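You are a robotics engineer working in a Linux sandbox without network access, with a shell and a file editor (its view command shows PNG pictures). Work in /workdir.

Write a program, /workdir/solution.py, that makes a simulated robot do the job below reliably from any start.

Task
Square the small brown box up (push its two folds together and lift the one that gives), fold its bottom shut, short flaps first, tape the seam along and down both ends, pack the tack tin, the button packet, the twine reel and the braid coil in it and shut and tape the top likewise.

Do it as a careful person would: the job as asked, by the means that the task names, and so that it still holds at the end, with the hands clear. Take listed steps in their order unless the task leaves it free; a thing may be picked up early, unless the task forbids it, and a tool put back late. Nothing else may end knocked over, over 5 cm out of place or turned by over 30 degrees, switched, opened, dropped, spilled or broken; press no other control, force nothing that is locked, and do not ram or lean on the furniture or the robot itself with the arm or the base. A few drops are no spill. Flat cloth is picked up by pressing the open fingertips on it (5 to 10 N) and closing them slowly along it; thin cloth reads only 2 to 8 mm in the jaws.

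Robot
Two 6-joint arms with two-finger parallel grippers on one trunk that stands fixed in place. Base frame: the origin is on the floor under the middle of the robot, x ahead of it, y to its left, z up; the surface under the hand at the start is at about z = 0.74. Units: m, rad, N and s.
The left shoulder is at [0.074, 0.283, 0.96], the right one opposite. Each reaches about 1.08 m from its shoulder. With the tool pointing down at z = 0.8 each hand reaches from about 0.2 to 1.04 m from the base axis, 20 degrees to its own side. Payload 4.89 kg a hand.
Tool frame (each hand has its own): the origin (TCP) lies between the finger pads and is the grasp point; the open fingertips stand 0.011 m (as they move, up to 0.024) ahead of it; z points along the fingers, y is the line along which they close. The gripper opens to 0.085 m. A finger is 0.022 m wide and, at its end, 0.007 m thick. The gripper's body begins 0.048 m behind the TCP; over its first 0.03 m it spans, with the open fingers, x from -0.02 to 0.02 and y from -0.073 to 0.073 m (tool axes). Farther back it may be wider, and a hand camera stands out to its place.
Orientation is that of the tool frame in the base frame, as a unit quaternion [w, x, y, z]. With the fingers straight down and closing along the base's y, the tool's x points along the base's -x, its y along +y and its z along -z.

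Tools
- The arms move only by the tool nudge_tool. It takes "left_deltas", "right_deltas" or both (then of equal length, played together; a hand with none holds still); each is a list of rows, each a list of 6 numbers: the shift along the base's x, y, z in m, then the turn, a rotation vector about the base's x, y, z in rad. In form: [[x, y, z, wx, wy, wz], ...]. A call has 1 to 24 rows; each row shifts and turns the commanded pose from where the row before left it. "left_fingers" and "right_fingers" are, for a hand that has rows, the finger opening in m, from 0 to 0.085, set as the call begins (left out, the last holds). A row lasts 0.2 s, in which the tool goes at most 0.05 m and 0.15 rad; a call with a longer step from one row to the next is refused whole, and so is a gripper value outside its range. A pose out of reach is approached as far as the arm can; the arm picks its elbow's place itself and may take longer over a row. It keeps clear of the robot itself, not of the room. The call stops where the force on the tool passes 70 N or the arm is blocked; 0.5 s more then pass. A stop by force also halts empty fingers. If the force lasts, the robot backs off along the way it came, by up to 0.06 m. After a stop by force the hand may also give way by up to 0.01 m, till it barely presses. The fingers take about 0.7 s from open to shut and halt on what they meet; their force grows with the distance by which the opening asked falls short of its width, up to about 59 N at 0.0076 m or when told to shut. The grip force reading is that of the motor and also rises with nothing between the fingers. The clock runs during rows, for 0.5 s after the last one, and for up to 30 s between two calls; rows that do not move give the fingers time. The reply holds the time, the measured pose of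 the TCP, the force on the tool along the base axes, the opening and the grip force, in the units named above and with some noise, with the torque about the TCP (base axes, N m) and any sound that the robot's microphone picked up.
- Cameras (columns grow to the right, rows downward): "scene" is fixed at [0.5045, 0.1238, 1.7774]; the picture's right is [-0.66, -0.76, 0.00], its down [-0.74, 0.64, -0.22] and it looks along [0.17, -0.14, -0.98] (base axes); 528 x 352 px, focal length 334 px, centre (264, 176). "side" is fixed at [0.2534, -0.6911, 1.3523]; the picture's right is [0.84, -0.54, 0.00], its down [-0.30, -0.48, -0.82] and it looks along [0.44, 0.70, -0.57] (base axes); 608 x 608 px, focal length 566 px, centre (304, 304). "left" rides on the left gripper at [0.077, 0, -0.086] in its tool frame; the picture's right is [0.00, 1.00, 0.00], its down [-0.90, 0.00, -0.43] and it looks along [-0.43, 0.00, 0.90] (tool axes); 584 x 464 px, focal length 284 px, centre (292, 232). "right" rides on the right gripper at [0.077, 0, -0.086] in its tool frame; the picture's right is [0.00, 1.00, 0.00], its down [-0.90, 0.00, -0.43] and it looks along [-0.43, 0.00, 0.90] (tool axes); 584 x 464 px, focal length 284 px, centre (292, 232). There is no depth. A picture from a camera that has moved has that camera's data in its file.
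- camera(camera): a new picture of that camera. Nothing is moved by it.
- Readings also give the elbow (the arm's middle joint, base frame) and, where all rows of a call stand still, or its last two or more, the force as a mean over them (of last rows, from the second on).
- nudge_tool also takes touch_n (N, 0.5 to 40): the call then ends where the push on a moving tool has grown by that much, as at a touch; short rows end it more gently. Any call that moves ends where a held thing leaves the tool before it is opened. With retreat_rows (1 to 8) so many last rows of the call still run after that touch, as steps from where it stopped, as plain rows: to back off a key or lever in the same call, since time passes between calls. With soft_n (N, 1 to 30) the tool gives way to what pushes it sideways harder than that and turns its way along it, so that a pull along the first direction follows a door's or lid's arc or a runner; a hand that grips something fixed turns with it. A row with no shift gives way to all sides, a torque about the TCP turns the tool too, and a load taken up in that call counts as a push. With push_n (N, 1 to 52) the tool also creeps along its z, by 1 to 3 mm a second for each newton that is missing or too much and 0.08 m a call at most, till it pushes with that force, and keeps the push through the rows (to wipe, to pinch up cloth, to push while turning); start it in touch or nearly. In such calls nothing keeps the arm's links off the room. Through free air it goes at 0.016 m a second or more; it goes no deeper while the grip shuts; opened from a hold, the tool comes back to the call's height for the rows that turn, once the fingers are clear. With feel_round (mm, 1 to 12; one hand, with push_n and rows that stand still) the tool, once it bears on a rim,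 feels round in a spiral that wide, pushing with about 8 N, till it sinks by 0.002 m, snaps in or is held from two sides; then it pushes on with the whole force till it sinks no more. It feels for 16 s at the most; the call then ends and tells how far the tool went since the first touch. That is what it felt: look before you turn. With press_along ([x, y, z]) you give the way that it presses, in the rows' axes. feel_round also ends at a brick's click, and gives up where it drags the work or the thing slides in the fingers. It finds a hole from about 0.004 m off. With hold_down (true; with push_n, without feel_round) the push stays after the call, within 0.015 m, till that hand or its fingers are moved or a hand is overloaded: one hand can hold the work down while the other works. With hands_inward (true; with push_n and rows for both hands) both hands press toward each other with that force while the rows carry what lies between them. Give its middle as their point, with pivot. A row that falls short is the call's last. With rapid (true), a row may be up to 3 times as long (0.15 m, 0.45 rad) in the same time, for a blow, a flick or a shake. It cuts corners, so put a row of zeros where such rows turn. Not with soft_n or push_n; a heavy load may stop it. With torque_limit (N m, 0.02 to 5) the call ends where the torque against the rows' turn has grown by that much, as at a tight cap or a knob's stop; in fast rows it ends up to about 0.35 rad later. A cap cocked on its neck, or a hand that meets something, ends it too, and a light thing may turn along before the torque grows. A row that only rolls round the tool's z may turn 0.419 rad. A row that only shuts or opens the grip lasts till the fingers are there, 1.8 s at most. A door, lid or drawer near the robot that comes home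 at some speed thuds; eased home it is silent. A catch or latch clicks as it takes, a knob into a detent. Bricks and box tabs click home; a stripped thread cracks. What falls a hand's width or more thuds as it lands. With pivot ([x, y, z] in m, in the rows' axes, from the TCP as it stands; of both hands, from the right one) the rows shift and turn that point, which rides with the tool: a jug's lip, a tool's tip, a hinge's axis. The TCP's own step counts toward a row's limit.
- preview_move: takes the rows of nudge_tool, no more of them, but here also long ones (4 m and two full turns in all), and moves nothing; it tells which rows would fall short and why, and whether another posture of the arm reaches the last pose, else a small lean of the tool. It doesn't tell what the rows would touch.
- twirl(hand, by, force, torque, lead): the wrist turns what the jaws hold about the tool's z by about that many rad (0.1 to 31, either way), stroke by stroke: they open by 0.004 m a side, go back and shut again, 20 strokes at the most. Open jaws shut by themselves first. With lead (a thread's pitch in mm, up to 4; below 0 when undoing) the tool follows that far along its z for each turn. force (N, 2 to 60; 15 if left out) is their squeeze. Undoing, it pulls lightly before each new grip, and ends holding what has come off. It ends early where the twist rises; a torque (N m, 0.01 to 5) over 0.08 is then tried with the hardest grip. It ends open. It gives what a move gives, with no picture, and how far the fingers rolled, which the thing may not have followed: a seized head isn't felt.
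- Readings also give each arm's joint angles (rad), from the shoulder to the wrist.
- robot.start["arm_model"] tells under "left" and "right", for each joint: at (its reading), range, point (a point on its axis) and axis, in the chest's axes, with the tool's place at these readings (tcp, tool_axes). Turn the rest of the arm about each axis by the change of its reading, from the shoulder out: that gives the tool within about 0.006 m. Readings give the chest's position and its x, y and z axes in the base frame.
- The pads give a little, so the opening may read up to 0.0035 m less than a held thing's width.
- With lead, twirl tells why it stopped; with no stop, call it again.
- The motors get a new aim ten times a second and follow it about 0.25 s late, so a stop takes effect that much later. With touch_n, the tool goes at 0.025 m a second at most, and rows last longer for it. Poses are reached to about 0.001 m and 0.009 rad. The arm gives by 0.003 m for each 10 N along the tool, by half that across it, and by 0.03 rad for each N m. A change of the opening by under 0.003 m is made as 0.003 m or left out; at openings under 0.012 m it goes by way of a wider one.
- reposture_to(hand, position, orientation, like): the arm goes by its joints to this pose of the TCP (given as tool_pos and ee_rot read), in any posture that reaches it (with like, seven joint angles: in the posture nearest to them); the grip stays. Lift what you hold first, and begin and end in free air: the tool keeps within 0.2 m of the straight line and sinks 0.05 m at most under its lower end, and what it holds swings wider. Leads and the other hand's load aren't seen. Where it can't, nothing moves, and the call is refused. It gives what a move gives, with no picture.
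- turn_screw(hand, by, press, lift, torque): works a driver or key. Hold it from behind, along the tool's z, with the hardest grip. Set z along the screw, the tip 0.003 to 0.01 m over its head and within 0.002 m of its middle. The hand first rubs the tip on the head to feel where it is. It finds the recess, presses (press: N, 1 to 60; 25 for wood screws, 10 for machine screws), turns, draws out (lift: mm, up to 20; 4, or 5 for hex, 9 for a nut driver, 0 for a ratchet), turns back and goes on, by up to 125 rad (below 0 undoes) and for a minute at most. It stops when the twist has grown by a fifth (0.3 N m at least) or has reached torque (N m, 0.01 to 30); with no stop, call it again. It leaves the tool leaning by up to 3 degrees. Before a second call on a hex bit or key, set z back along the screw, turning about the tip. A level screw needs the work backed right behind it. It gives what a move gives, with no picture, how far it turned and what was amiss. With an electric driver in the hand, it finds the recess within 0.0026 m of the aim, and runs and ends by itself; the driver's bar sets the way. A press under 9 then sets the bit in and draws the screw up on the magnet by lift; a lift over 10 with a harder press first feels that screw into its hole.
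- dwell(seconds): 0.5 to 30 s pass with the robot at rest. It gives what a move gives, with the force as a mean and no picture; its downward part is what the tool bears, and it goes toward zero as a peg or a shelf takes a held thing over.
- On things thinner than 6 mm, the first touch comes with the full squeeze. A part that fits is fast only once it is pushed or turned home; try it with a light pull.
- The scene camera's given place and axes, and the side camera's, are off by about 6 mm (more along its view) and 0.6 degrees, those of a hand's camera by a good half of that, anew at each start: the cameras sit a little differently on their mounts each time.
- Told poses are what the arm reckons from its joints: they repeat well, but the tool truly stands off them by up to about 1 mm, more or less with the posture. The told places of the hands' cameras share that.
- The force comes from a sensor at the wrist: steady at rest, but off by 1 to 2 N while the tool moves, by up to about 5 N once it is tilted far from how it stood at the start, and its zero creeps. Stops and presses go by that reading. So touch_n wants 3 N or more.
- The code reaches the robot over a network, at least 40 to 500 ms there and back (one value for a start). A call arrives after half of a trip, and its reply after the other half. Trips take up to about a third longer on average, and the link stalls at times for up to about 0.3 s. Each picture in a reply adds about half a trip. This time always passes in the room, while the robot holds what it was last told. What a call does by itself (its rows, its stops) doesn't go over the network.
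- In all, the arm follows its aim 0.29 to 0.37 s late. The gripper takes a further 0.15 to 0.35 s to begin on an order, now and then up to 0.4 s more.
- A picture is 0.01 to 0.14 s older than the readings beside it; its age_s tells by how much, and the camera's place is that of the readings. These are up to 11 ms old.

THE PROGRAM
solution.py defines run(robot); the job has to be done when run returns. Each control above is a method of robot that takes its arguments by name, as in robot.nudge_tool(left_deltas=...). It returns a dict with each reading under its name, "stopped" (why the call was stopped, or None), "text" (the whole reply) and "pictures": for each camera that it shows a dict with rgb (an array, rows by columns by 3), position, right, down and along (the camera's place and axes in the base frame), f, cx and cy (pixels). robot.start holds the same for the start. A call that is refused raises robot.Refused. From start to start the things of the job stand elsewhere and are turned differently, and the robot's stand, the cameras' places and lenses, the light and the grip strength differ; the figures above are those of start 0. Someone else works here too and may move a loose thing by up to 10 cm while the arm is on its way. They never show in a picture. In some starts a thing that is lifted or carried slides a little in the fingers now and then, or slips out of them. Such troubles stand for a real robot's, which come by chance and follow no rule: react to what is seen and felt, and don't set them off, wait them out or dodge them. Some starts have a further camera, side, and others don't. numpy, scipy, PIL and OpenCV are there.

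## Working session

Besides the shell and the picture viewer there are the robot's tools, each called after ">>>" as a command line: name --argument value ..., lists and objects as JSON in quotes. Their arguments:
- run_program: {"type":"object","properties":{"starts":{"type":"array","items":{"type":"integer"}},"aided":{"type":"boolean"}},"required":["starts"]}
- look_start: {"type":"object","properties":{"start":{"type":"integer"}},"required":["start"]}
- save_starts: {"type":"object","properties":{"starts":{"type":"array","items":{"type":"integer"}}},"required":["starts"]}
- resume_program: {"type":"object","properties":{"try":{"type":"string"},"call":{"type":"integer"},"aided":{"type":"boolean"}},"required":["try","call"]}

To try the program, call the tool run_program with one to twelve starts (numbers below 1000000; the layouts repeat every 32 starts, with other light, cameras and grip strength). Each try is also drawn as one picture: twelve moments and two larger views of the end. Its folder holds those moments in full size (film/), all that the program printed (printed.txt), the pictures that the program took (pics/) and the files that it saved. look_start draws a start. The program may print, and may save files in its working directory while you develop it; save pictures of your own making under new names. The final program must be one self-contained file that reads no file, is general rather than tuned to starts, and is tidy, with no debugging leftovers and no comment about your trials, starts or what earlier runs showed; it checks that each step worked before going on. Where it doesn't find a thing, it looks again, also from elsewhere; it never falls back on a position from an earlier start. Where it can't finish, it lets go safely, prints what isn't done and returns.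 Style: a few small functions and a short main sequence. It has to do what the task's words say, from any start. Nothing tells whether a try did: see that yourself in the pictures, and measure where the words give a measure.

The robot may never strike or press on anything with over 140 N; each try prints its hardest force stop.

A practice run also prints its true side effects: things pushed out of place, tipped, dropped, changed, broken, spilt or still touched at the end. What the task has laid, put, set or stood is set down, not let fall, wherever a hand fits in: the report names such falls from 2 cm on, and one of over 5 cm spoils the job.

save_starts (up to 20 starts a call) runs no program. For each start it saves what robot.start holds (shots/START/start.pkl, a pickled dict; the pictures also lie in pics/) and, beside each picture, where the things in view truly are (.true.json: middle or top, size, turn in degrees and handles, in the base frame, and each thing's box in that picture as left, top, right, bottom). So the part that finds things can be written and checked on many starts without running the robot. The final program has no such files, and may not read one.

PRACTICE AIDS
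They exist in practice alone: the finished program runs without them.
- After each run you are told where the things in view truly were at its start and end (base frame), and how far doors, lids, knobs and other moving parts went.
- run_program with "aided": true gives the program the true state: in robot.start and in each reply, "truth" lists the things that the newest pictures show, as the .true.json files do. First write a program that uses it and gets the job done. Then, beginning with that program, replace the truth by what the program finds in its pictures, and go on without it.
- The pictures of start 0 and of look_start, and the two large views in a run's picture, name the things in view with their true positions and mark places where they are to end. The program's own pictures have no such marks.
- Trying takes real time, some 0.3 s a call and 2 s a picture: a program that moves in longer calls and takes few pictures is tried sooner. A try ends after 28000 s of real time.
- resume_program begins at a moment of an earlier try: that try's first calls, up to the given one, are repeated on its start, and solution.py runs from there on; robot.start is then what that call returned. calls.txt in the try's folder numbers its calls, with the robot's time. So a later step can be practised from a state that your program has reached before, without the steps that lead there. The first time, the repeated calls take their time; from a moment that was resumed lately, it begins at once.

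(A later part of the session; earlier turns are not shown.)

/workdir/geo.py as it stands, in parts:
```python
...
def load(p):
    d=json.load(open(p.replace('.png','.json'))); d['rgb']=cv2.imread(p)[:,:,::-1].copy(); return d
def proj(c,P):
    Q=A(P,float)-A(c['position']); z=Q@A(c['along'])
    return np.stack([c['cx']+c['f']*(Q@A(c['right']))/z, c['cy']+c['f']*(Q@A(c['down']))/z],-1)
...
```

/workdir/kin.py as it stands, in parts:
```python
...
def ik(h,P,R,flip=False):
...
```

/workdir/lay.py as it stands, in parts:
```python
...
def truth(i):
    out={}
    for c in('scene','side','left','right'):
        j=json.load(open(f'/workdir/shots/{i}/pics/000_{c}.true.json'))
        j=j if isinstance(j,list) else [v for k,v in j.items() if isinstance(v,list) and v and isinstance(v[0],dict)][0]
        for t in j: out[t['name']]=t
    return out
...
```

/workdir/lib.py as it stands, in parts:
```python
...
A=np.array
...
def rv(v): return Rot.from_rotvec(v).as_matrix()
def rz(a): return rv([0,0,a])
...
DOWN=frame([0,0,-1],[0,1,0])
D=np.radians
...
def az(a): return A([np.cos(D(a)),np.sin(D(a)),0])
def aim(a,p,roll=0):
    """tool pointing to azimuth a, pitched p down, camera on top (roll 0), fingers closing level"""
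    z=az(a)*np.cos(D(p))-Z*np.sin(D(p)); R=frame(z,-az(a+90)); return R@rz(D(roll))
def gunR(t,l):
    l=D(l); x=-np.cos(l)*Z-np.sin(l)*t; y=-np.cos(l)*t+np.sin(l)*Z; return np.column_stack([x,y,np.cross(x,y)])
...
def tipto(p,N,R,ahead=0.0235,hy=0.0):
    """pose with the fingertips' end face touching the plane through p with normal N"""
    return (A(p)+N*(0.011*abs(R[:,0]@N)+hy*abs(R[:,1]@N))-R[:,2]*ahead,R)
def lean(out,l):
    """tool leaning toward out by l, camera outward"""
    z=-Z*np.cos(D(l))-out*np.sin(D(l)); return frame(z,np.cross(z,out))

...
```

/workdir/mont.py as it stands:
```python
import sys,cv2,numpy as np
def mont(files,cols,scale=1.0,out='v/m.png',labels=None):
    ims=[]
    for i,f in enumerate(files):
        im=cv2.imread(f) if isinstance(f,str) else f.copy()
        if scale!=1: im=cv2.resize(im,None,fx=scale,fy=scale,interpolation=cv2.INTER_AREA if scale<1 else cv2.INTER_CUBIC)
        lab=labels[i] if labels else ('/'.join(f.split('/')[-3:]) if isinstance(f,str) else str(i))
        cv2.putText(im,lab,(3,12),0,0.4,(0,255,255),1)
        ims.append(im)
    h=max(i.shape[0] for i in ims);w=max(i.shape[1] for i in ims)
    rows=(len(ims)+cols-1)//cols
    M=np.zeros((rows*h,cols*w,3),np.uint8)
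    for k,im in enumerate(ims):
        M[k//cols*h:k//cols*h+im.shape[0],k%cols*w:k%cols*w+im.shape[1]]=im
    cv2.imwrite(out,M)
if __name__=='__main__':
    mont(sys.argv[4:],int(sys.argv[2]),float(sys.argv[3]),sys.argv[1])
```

```bash
cd /workdir
cat > /tmp/study.py <<'E'
import sys,os,builtins
os.chdir('/tmp'); sys.path.insert(0,'/workdir')
from lib import *
from kin import *
print=builtins.print
def info(h,q):
    k=ik(h,q[0],q[1]); return k
def rng(ks):
    q=A([k['q'] for k in ks]); return 'L%.3f j5[%.2f %.2f] j6[%.2f] j7[%.2f %.2f] j4max%.2f Wx%.2f'%(max(k['L'] for k in ks),q[:,3].min(),q[:,3].max(),np.minimum(q[:,4],np.pi-q[:,4]).min(),q[:,5].min(),q[:,5].max(),q[:,2].max(),min(k['W'][0] for k in ks))
for name,C in(('far',A([0.80,-0.245,0])),('farR',A([0.80,-0.30,0])),('near',A([0.68,-0.2,0])),('fartop',A([0.80,-0.15,0]))):
  for psi in(60,75,90):
    n=az(psi); t=az(psi+90); print('==',name,psi)
    for g in(0,25,40):
        gp=A([-0.178,0.033,0.003]); gR=rv([0,-D(g),0])@DOWN@rz(np.pi)
        ks=[]
        for top in(0.917,0.85):
            for s,z,l in((-0.135,top-0.06,-3),(-0.116,top+0.015,-3),(-0.03,top+0.012,0),(0.03,top+0.012,25),(0.104,top+0.012,48),(0.116,top-0.06,48),(0.15,top-0.06,35)):
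                R=gunR(t,l); ks.append(ik('right',C+t*s+Z*z+R@gp,R@gR))
        print('  tape g=%d'%g,rng(ks))
    ks=[]
    for zh in(0.909,0.842):
        for a in(-12,45,90,150):
            N=np.cos(D(a))*t+np.sin(D(a))*Z; p=C+t*0.1+Z*zh+0.05*(np.cos(D(a))*Z-np.sin(D(a))*t)
            ks.append(ik('left',*tipto(p,N,lean(t,12))))
    print('  L1',rng(ks))
    ks=[ik('left',*tipto(C+n*0.056+Z*z,Z,aim(-60,50,180))) for z in(0.917,0.85)]; print('  strip',rng(ks))
E
python3 /tmp/study.py
```

```text
== far 60
  tape g=0 L0.775 j5[3.49 4.53] j6[0.19] j7[-0.84 0.05] j4max2.09 Wx0.48
  tape g=25 L0.706 j5[2.22 4.16] j6[0.47] j7[-1.13 -1.01] j4max2.31 Wx0.43
  tape g=40 L0.739 j5[1.90 3.96] j6[0.72] j7[-1.18 -1.02] j4max2.32 Wx0.41
  L1 L0.807 j5[1.70 2.02] j6[1.55] j7[0.08 0.09] j4max0.91 Wx0.65
  strip L0.743 j5[2.47 2.58] j6[1.19] j7[-0.49 -0.49] j4max0.90 Wx0.74
== far 75
  tape g=0 L0.862 j5[-0.29 0.89] j6[0.02] j7[-3.09 3.14] j4max1.99 Wx0.52
  tape g=25 L0.777 j5[1.52 3.83] j6[0.44] j7[-1.56 -1.55] j4max2.38 Wx0.45
  tape g=40 L0.802 j5[1.38 3.82] j6[0.70] j7[-1.50 -1.45] j4max2.44 Wx0.42
  L1 L0.817 j5[1.53 1.96] j6[1.49] j7[0.37 0.40] j4max0.80 Wx0.63
  strip L0.729 j5[2.51 2.62] j6[1.20] j7[-0.49 -0.49] j4max0.98 Wx0.73
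== far 90
  tape g=0 L0.926 j5[-0.30 0.81] j6[0.22] j7[-3.09 3.14] j4max1.81 Wx0.57
  tape g=25 L0.857 j5[0.77 2.33] j6[0.30] j7[-2.74 -2.00] j4max2.31 Wx0.50
  tape g=40 L0.864 j5[0.94 3.11] j6[0.48] j7[-2.14 -1.81] j4max2.43 Wx0.46
  L1 L0.834 j5[1.45 1.81] j6[1.43] j7[0.65 0.70] j4max0.59 Wx0.62
  strip L0.716 j5[2.55 2.66] j6[1.20] j7[-0.48 -0.48] j4max1.04 Wx0.71
== farR 60
  tape g=0 L0.786 j5[3.46 4.55] j6[0.12] j7[-0.84 0.05] j4max2.11 Wx0.48
  tape g=25 L0.714 j5[2.06 4.15] j6[0.45] j7[-1.22 -1.12] j4max2.37 Wx0.43
  tape g=40 L0.747 j5[1.79 3.98] j6[0.71] j7[-1.27 -1.12] j4max2.39 Wx0.41
  L1 L0.845 j5[1.50 1.90] j6[1.54] j7[0.13 0.14] j4max0.66 Wx0.65
  strip L0.776 j5[2.38 2.49] j6[1.23] j7[-0.44 -0.44] j4max0.68 Wx0.74
== farR 75
  tape g=0 L0.870 j5[-0.29 0.89] j6[0.08] j7[-3.09 3.14] j4max1.98 Wx0.52
  tape g=25 L0.789 j5[1.32 3.55] j6[0.35] j7[-1.85 -1.70] j4max2.43 Wx0.45
  tape g=40 L0.810 j5[1.24 3.71] j6[0.67] j7[-1.62 -1.60] j4max2.48 Wx0.42
  L1 L0.856 j5[1.49 1.80] j6[1.48] j7[0.41 0.45] j4max0.49 Wx0.63
  strip L0.762 j5[2.43 2.54] j6[1.23] j7[-0.44 -0.44] j4max0.78 Wx0.73
== farR 90
  tape g=0 L0.932 j5[-0.30 0.79] j6[0.28] j7[-3.09 3.14] j4max1.77 Wx0.57
  tape g=25 L0.868 j5[0.67 1.91] j6[0.34] j7[-3.08 -2.11] j4max2.23 Wx0.50
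  tape g=40 L0.870 j5[0.87 2.76] j6[0.45] j7[-2.42 -1.90] j4max2.42 Wx0.46
  L1 L0.874 j5[1.43 1.63] j6[1.43] j7[0.70 0.75] j4max0.00 Wx0.62
  strip L0.750 j5[2.48 2.59] j6[1.23] j7[-0.43 -0.43] j4max0.86 Wx0.71
== near 60
  tape g=0 L0.649 j5[3.80 4.81] j6[0.19] j7[-0.84 0.05] j4max2.40 Wx0.36
  tape g=25 L0.586 j5[2.44 4.42] j6[0.48] j7[-1.07 -0.92] j4max2.55 Wx0.31
  tape g=40 L0.625 j5[2.12 4.13] j6[0.73] j7[-1.15 -0.91] j4max2.52 Wx0.29
  L1 L0.693 j5[2.04 2.32] j6[1.54] j7[0.12 0.13] j4max1.42 Wx0.53
  strip L0.619 j5[2.75 2.87] j6[1.20] j7[-0.48 -0.48] j4max1.45 Wx0.62
== near 75
  tape g=0 L0.742 j5[0.11 1.03] j6[0.01] j7[-3.09 3.14] j4max2.34 Wx0.40
  tape g=25 L0.658 j5[1.84 4.20] j6[0.44] j7[-1.52 -1.46] j4max2.68 Wx0.33
  tape g=40 L0.689 j5[1.75 4.11] j6[0.70] j7[-1.46 -1.34] j4max2.70 Wx0.30
  L1 L0.704 j5[1.99 2.27] j6[1.48] j7[0.41 0.45] j4max1.34 Wx0.51
  strip L0.605 j5[2.77 2.90] j6[1.20] j7[-0.48 -0.48] j4max1.51 Wx0.61
== near 90
  tape g=0 L0.806 j5[-0.14 0.97] j6[0.20] j7[-3.09 3.14] j4max2.18 Wx0.45
  tape g=25 L0.739 j5[1.23 2.31] j6[0.30] j7[-2.83 -1.95] j4max2.63 Wx0.38
  tape g=40 L0.751 j5[1.34 3.22] j6[0.47] j7[-2.15 -1.77] j4max2.76 Wx0.34
  L1 L0.723 j5[1.91 2.19] j6[1.43] j7[0.70 0.76] j4max1.20 Wx0.50
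  strip L0.593 j5[2.79 2.92] j6[1.21] j7[-0.47 -0.47] j4max1.55 Wx0.59
== fartop 60
  tape g=0 L0.766 j5[3.52 4.47] j6[0.31] j7[-0.84 0.05] j4max2.01 Wx0.48
  tape g=25 L0.703 j5[2.44 4.12] j6[0.53] j7[-1.04 -0.79] j4max2.18 Wx0.43
  tape g=40 L0.736 j5[2.05 3.89] j6[0.76] j7[-1.03 -0.89] j4max2.17 Wx0.41
  L1 L0.746 j5[1.93 2.20] j6[1.57] j7[-0.01 -0.01] j4max1.21 Wx0.65
  strip L0.692 j5[2.56 2.67] j6[1.13] j7[-0.59 -0.59] j4max1.16 Wx0.74
== fartop 75
  tape g=0 L0.843 j5[3.08 4.44] j6[0.09] j7[-0.84 0.05] j4max1.98 Wx0.52
  tape g=25 L0.767 j5[1.83 4.01] j6[0.44] j7[-1.30 -1.21] j4max2.27 Wx0.45
  tape g=40 L0.798 j5[1.56 3.88] j6[0.70] j7[-1.33 -1.21] j4max2.32 Wx0.42
  L1 L0.754 j5[1.89 2.17] j6[1.51] j7[0.28 0.30] j4max1.15 Wx0.63
  strip L0.677 j5[2.59 2.70] j6[1.13] j7[-0.59 -0.59] j4max1.22 Wx0.73
== fartop 90
  tape g=0 L0.924 j5[-0.30 0.81] j6[0.12] j7[-3.09 3.14] j4max1.82 Wx0.57
  tape g=25 L0.844 j5[0.99 3.24] j6[0.32] j7[-2.03 -1.79] j4max2.32 Wx0.50
  tape g=40 L0.861 j5[1.07 3.53] j6[0.60] j7[-1.74 -1.66] j4max2.37 Wx0.46
  L1 L0.769 j5[1.81 2.09] j6[1.45] j7[0.56 0.61] j4max1.02 Wx0.62
  strip L0.663 j5[2.61 2.73] j6[1.13] j7[-0.59 -0.59] j4max1.28 Wx0.71
```

```bash
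cd /workdir
cat > /tmp/col.py <<'E'
import sys; sys.path.insert(0,'/workdir')
from geo import *; from lay import *
def med(c,P):
    uv=proj(c,P); ok=(uv[:,0]>2)&(uv[:,0]<581)&(uv[:,1]>2)&(uv[:,1]<275)
    if ok.sum()<len(P)*0.5: return None
    uv=uv[ok].astype(int); return np.median(c['rgb'][uv[:,1],uv[:,0]].astype(float),0)
def disc(p,r,z): a=np.linspace(0,6.28,24); return np.c_[p[0]+r*np.cos(a),p[1]+r*np.sin(a),np.full(24,z)]
S={}
for i in range(32):
    t=truth(i)
    if 'packing board' not in t: continue
    b=A(t['packing board']['centre'])
    for cam in('left','right'):
        c=load(f'/workdir/shots/{i}/pics/000_{cam}.png')
        y=b[1]+(0.3 if cam=='left' else -0.1)
        B=med(c,np.c_[np.full(30,b[0]-0.15),np.linspace(y-0.1,y+0.08,30),np.full(30,0.746)])
        if B is None: continue
        s={'board':B,'table':med(c,np.c_[np.full(30,b[0]-0.19),np.linspace(y-0.1,y+0.08,30),np.full(30,0.74)]),'floor':med(c,disc([b[0]-0.3,y],0.03,0.74))}
        if 'small brown box' in t: s['card']=med(c,disc(A(t['small brown box']['centre'])+[-0.03,-0.06,0],0.04,0.757))
        g=b+[-0.002,-0.325,0]; s['handle']=med(c,disc(g+[-0.1,-0.017,0],0.004,0.79)); s['roll']=med(c,disc(g+[0.0395,0.01,0],0.045,0.8))
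        for n,h,r in zip(ITEMS,(0.03,0.03,0.038,0.025),(0.023,0.02,0.018,0.018)):
            if n in t: s[n]=med(c,disc(t[n]['centre'],r,0.746+h))
        for k,v in s.items():
            if v is None: continue
            l=np.log((v+4)/(B+4)) if k!='board' else np.log(v+4)
            S.setdefault(k,[]).append([l[0]-l[1],l[2]-l[1],l[0]-l[2],l[1]])
for k,v in S.items():
    v=A(v); print('%-14s n=%2d'%(k,len(v)),' '.join('%s %s'%(n,np.round(np.percentile(v[:,j],[0,10,50,90,100]),2)) for j,n in enumerate(('R/G','B/G','R/B','G'))))
E
python3 /tmp/col.py; python3 mont.py v/a.png 8 0.4 $(for i in $(seq 0 31); do echo shots/$i/pics/000_left.png; done)
```

```text
board          n=56 R/G [-0.29 -0.24 -0.19 -0.14  0.2 ] B/G [-0.33 -0.19 -0.12 -0.07 -0.02] R/B [-0.27 -0.19 -0.07  0.04  0.53] G [4.18 4.5  4.67 4.86 5.15]
table          n=56 R/G [-0.25  0.12  0.15  0.17  0.18] B/G [0.19 0.23 0.26 0.28 0.46] R/B [-0.71 -0.14 -0.11 -0.08 -0.03] G [-0.67 -0.08  0.01  0.11  0.3 ]
tack tin       n=25 R/G [-0.    0.12  0.16  0.19  0.2 ] B/G [0.04 0.09 0.14 0.19 0.23] R/B [-0.05 -0.03  0.02  0.04  0.07] G [-0.92 -0.86 -0.33  0.    0.69]
button packet  n=26 R/G [-0.32 -0.19 -0.06  0.06  0.23] B/G [0.1  0.29 0.46 0.54 0.56] R/B [-0.8  -0.74 -0.52 -0.23  0.14] G [-0.2  -0.18  0.01  0.58  0.94]
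braid coil     n= 3 R/G [0.96 0.98 1.04 1.09 1.1 ] B/G [0.17 0.18 0.19 0.21 0.22] R/B [0.79 0.8  0.85 0.88 0.89] G [-0.59 -0.58 -0.55 -0.4  -0.36]
handle         n=24 R/G [0.71 1.   1.28 1.33 1.35] B/G [-0.05 -0.05 -0.02  0.08  0.2 ] R/B [0.51 0.93 1.3  1.37 1.38] G [-0.84 -0.73 -0.67 -0.32 -0.28]
roll           n= 4 R/G [0.31 0.38 0.58 0.64 0.65] B/G [-0.81 -0.81 -0.73 -0.47 -0.4 ] R/B [0.71 0.85 1.31 1.45 1.46] G [-0.21 -0.15  0.    0.19  0.27]
floor          n=46 R/G [-0.01  0.32  0.37  0.41  0.45] B/G [-0.16 -0.1  -0.05 -0.02  0.14] R/B [-0.15  0.36  0.42  0.51  0.62] G [-1.55 -1.31 -1.01 -0.73 -0.62]
card           n=21 R/G [-0.    0.36  0.38  0.4   0.42] B/G [-0.22 -0.22 -0.2  -0.19 -0.  ] R/B [-0.    0.56  0.59  0.61  0.63] G [0.06 0.14 0.23 0.27 0.48]
twine reel     n= 1 R/G [0.37 0.37 0.37 0.37 0.37] B/G [-0.17 -0.17 -0.17 -0.17 -0.17] R/B [0.54 0.54 0.54 0.54 0.54] G [0.58 0.58 0.58 0.58 0.58]
```

View /workdir/v/a.png

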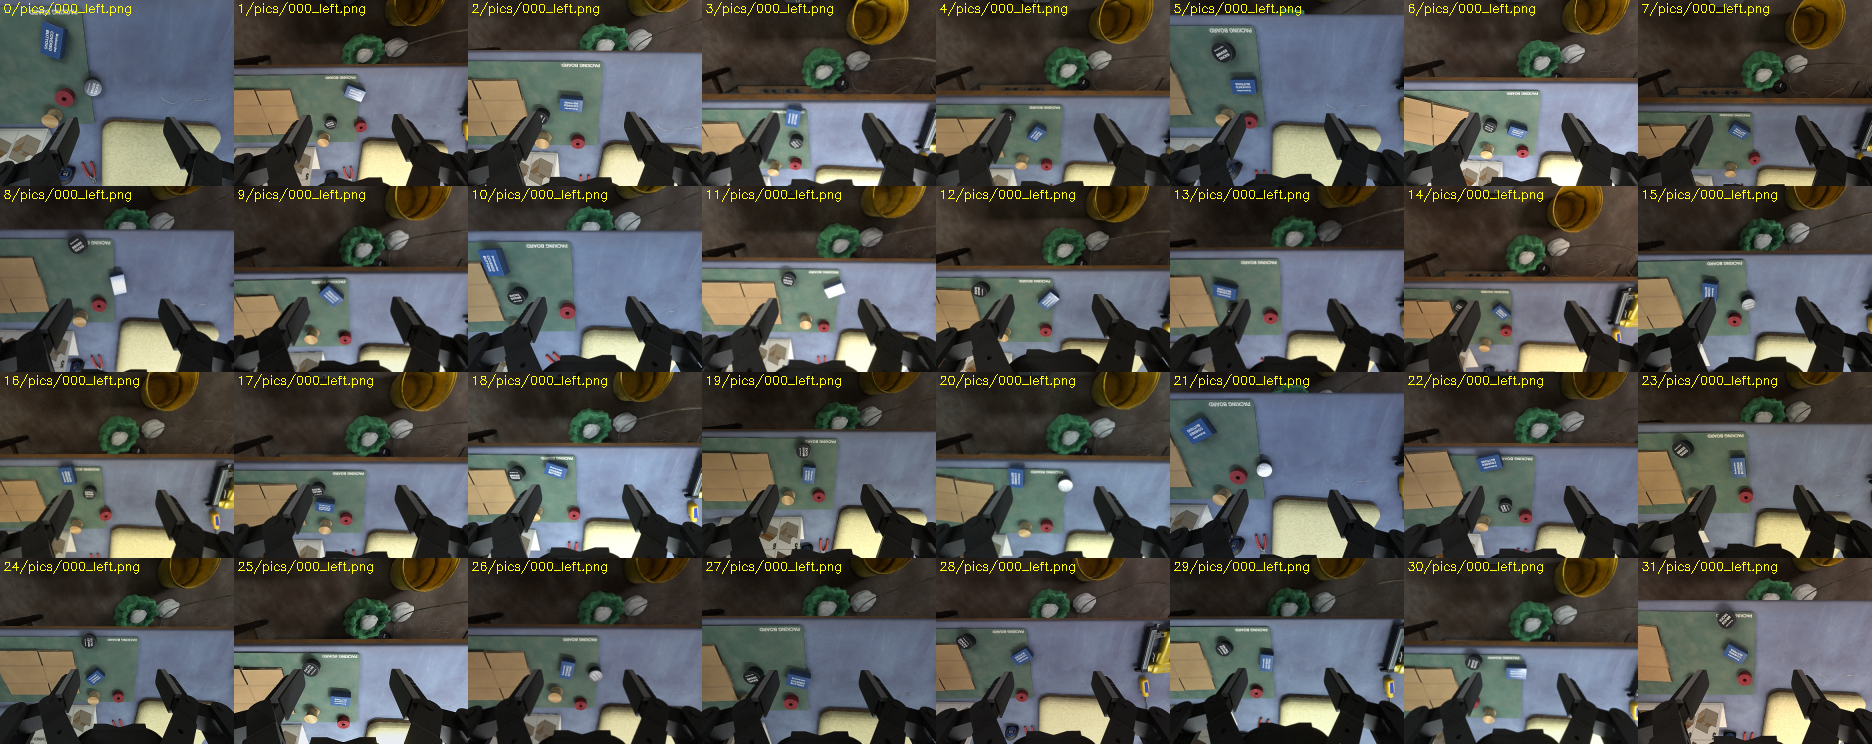

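```bash
cd /workdir; cat lib.py; cat lg.sh; ls runs
```

```text
import numpy as np, json, cv2, os
from scipy.spatial.transform import Rotation as Rot
np.set_printoptions(precision=4,suppress=True,linewidth=200)
A=np.array
def unit(v): v=A(v,float); return v/np.linalg.norm(v)
def q2R(q): return Rot.from_quat([q[1],q[2],q[3],q[0]]).as_matrix()
def R2q(R): q=Rot.from_matrix(R).as_quat(); return [q[3],q[0],q[1],q[2]]
def rv(v): return Rot.from_rotvec(v).as_matrix()
def rz(a): return rv([0,0,a])
def frame(z,y):
    z=unit(z); y=A(y,float); y=unit(y-z*(y@z)); return np.column_stack([np.cross(y,z),y,z])
DOWN=frame([0,0,-1],[0,1,0])
D=np.radians
class Bot:
    def __init__(s,robot):
        s.r=robot; s.last=robot.start; s.cmd={}; s.sync()
    def pose(s,h): return A(s.last[h+'_tool_pos']), q2R(s.last[h+'_ee_rot'])
    def sync(s,hs=('left','right')):
        for h in hs: s.cmd[h]=s.pose(h)
    def F(s,h): return A(s.last[h+'_contact_force'])
    def rows(s,paths,step=0.04,turn=0.13):
        cur=dict(s.cmd); out={h:[] for h in paths}
        for i in range(max(len(p) for p in paths.values())):
            legs={}
            for h,p in paths.items():
                P,R=p[min(i,len(p)-1)]
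                legs[h]=(cur[h],(cur[h][0] if P is None else A(P,float),cur[h][1] if R is None else R))
            k=1
            while True:
                new={h:steps(h,a,b,k) for h,(a,b) in legs.items()}
                m=max(max(np.linalg.norm(r[:,:3],axis=1).max()/step,np.linalg.norm(r[:,3:],axis=1).max()/turn) for r in new.values())
                if m<=1: break
                k=max(k+1,int(k*m))
            for h in paths: out[h]+=new[h].tolist(); cur[h]=legs[h][1]
        return out,cur
    def go(s,left=None,right=None,lf=None,rf=None,step=0.04,turn=0.13,tag='',hold=0,**kw):
        paths={h:(p if isinstance(p,list) else [p]) for h,p in(('left',left),('right',right)) if p is not None}
        if lf is not None: paths.setdefault('left',[(None,None)])
        if rf is not None: paths.setdefault('right',[(None,None)])
        rows,end=s.rows(paths,step,turn)
        for h in rows: rows[h]+=[[0.]*6]*hold
        n=len(next(iter(rows.values())))
        for i in range(0,n,24):
            a={h+'_deltas':r[i:i+24] for h,r in rows.items()}
            if i==0:
                if lf is not None: a['left_fingers']=lf
                if rf is not None: a['right_fingers']=rf
            s.last=s.r.nudge_tool(**a,**kw)
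            short=[k+': '+v for k,v in s.last.items() if 'out of reach' in k]
            if short: s.log(tag,paths); raise RuntimeError(str(short))
            if s.last['stopped']:
                s.sync(list(paths)); break
        else: s.cmd=end
        s.log(tag,paths)
        return s.last['stopped']
    def log(s,tag,hs=('left','right')):
        t='t=%.1f %s'%(s.last['time_s'],tag)
        for h in hs:
            P,R=s.pose(h); e=Rot.from_matrix(R@s.cmd[h][1].T).magnitude()
            t+=' | %s p=%s err=%s/%.3f F=%s w=%.4f g=%.0f'%(h[0],P,np.round((P-s.cmd[h][0])*1000,1),e,s.F(h),s.last[h+'_grip_width'],s.last[h+'_grip_force'])
        if s.last['stopped']: t+=' STOP: '+str(s.last['stopped'])
        print(t)
    def cam(s,c):
        r=s.r.camera(camera=c); s.lastcam=r
        if 'truth' in r: s.truth={t['name']:t for t in r['truth']}
        return r['pictures'][c]
def look_from(campos,target,y):
    """tool pose that puts the hand camera at campos looking at target, picture's right about y"""
    al=unit(A(target)-A(campos)); y=unit(A(y,float)-al*(al@A(y,float))); dn=np.cross(al,y)
    Ct=np.column_stack([[0,1,0],[-0.9015,0,-0.4328],[-0.4328,0,0.9015]])
    R=np.column_stack([y,dn,al])@Ct.T
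    return A(campos)-R@A([0.077,0,-0.086]),R
def T(b):
    t=b.last.get('truth',[]); return {x['name'].replace('small brown box','B').strip():x for x in t}
def summ(b,tag=''):
    t=T(b); s=''
    for n,x in t.items():
        if 'now' in x: s+=' %s=%.1f'%(''.join(w[0] if w not in('bottom','back') else {'bottom':'b','back':'k'}[w] for w in n.split()[1:3]),x['now'])
    x=t.get('B'); 
    if x: s+=' | B %s yaw %s tilt %s'%(x['centre'],x['yaw'],x['tilt'])
    x=t.get('B inside')
    if x: s+=' | in %s %s'%(x.get('top'),x.get('yaw'))
    print('   TR',tag,s)
import builtins
_log=open('log.txt','w')
def print(*a): builtins.print(*a,file=_log,flush=True)
Z=A([0,0,1.])
def az(a): return A([np.cos(D(a)),np.sin(D(a)),0])
def aim(a,p,roll=0):
    """tool pointing to azimuth a, pitched p down, camera on top (roll 0), fingers closing level"""
    z=az(a)*np.cos(D(p))-Z*np.sin(D(p)); R=frame(z,-az(a+90)); return R@rz(D(roll))
def gunR(t,l):
    l=D(l); x=-np.cos(l)*Z-np.sin(l)*t; y=-np.cos(l)*t+np.sin(l)*Z; return np.column_stack([x,y,np.cross(x,y)])
def gun(b):
    x=T(b).get('red tape gun'); print('   GUN',x and {k:v for k,v in x.items() if k in('centre','yaw','tilt','foot_top_z','handles')},'tq',b.last['right_wrist_torque'])

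def tipto(p,N,R,ahead=0.0235,hy=0.0):
    """pose with the fingertips' end face touching the plane through p with normal N"""
    return (A(p)+N*(0.011*abs(R[:,0]@N)+hy*abs(R[:,1]@N))-R[:,2]*ahead,R)
def lean(out,l):
    """tool leaning toward out by l, camera outward"""
    z=-Z*np.cos(D(l))-out*np.sin(D(l)); return frame(z,np.cross(z,out))

def wrist(h,P,R):
    sg=1 if h=='left' else -1; d=P-0.242*R[:,2]-A([0.06,0.42*sg,0])
    a=np.arctan2(d[1],d[0])+sg*np.arcsin(0.134/np.hypot(d[0],d[1]))
    return np.r_[a,Rot.from_matrix(rz(-a)@R@DOWN.T).as_euler('YXZ')]
def steps(h,a,b,k):
    w=np.linspace(wrist(h,*a),wrist(h,*b),k+1)
    R=Rot.from_euler('z',w[:,:1])*Rot.from_euler('YXZ',w[:,1:])
    return np.c_[np.tile((b[0]-a[0])/k,(k,1)),(R[1:]*R[:-1].inv()).as_rotvec()]
#!/bin/bash
# compact log of the newest run (or of $1)
d=${1:-$(ls -d /workdir/runs/* | tail -1)}
sed -E 's/ (lb|lt|kt|kb|fb|ft|rt|rb)=-?0\.[0-9]//g; s/\| in .*//; s/ w=0.0(50|85)[0-9] g=[0-9]//g; s/ +/ /g; s/stopped in row ([0-9]+) \((left|right) hand\): the force on the tool changed.*/touch r\1/' $d/log.txt | cut -c1-${W:-240}
003_start4
004_start5
005_start5
006_start5
007_start5
008_start5
009_start5
010_start5
011_start5
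012_start5
013_start5
014_start5
015_start5
016_start5
017_start5
018_start5
019_start5
020_start5
021_start5
022_start5
023_start5
024_start5
025_start5
026_start5
027_start5
```

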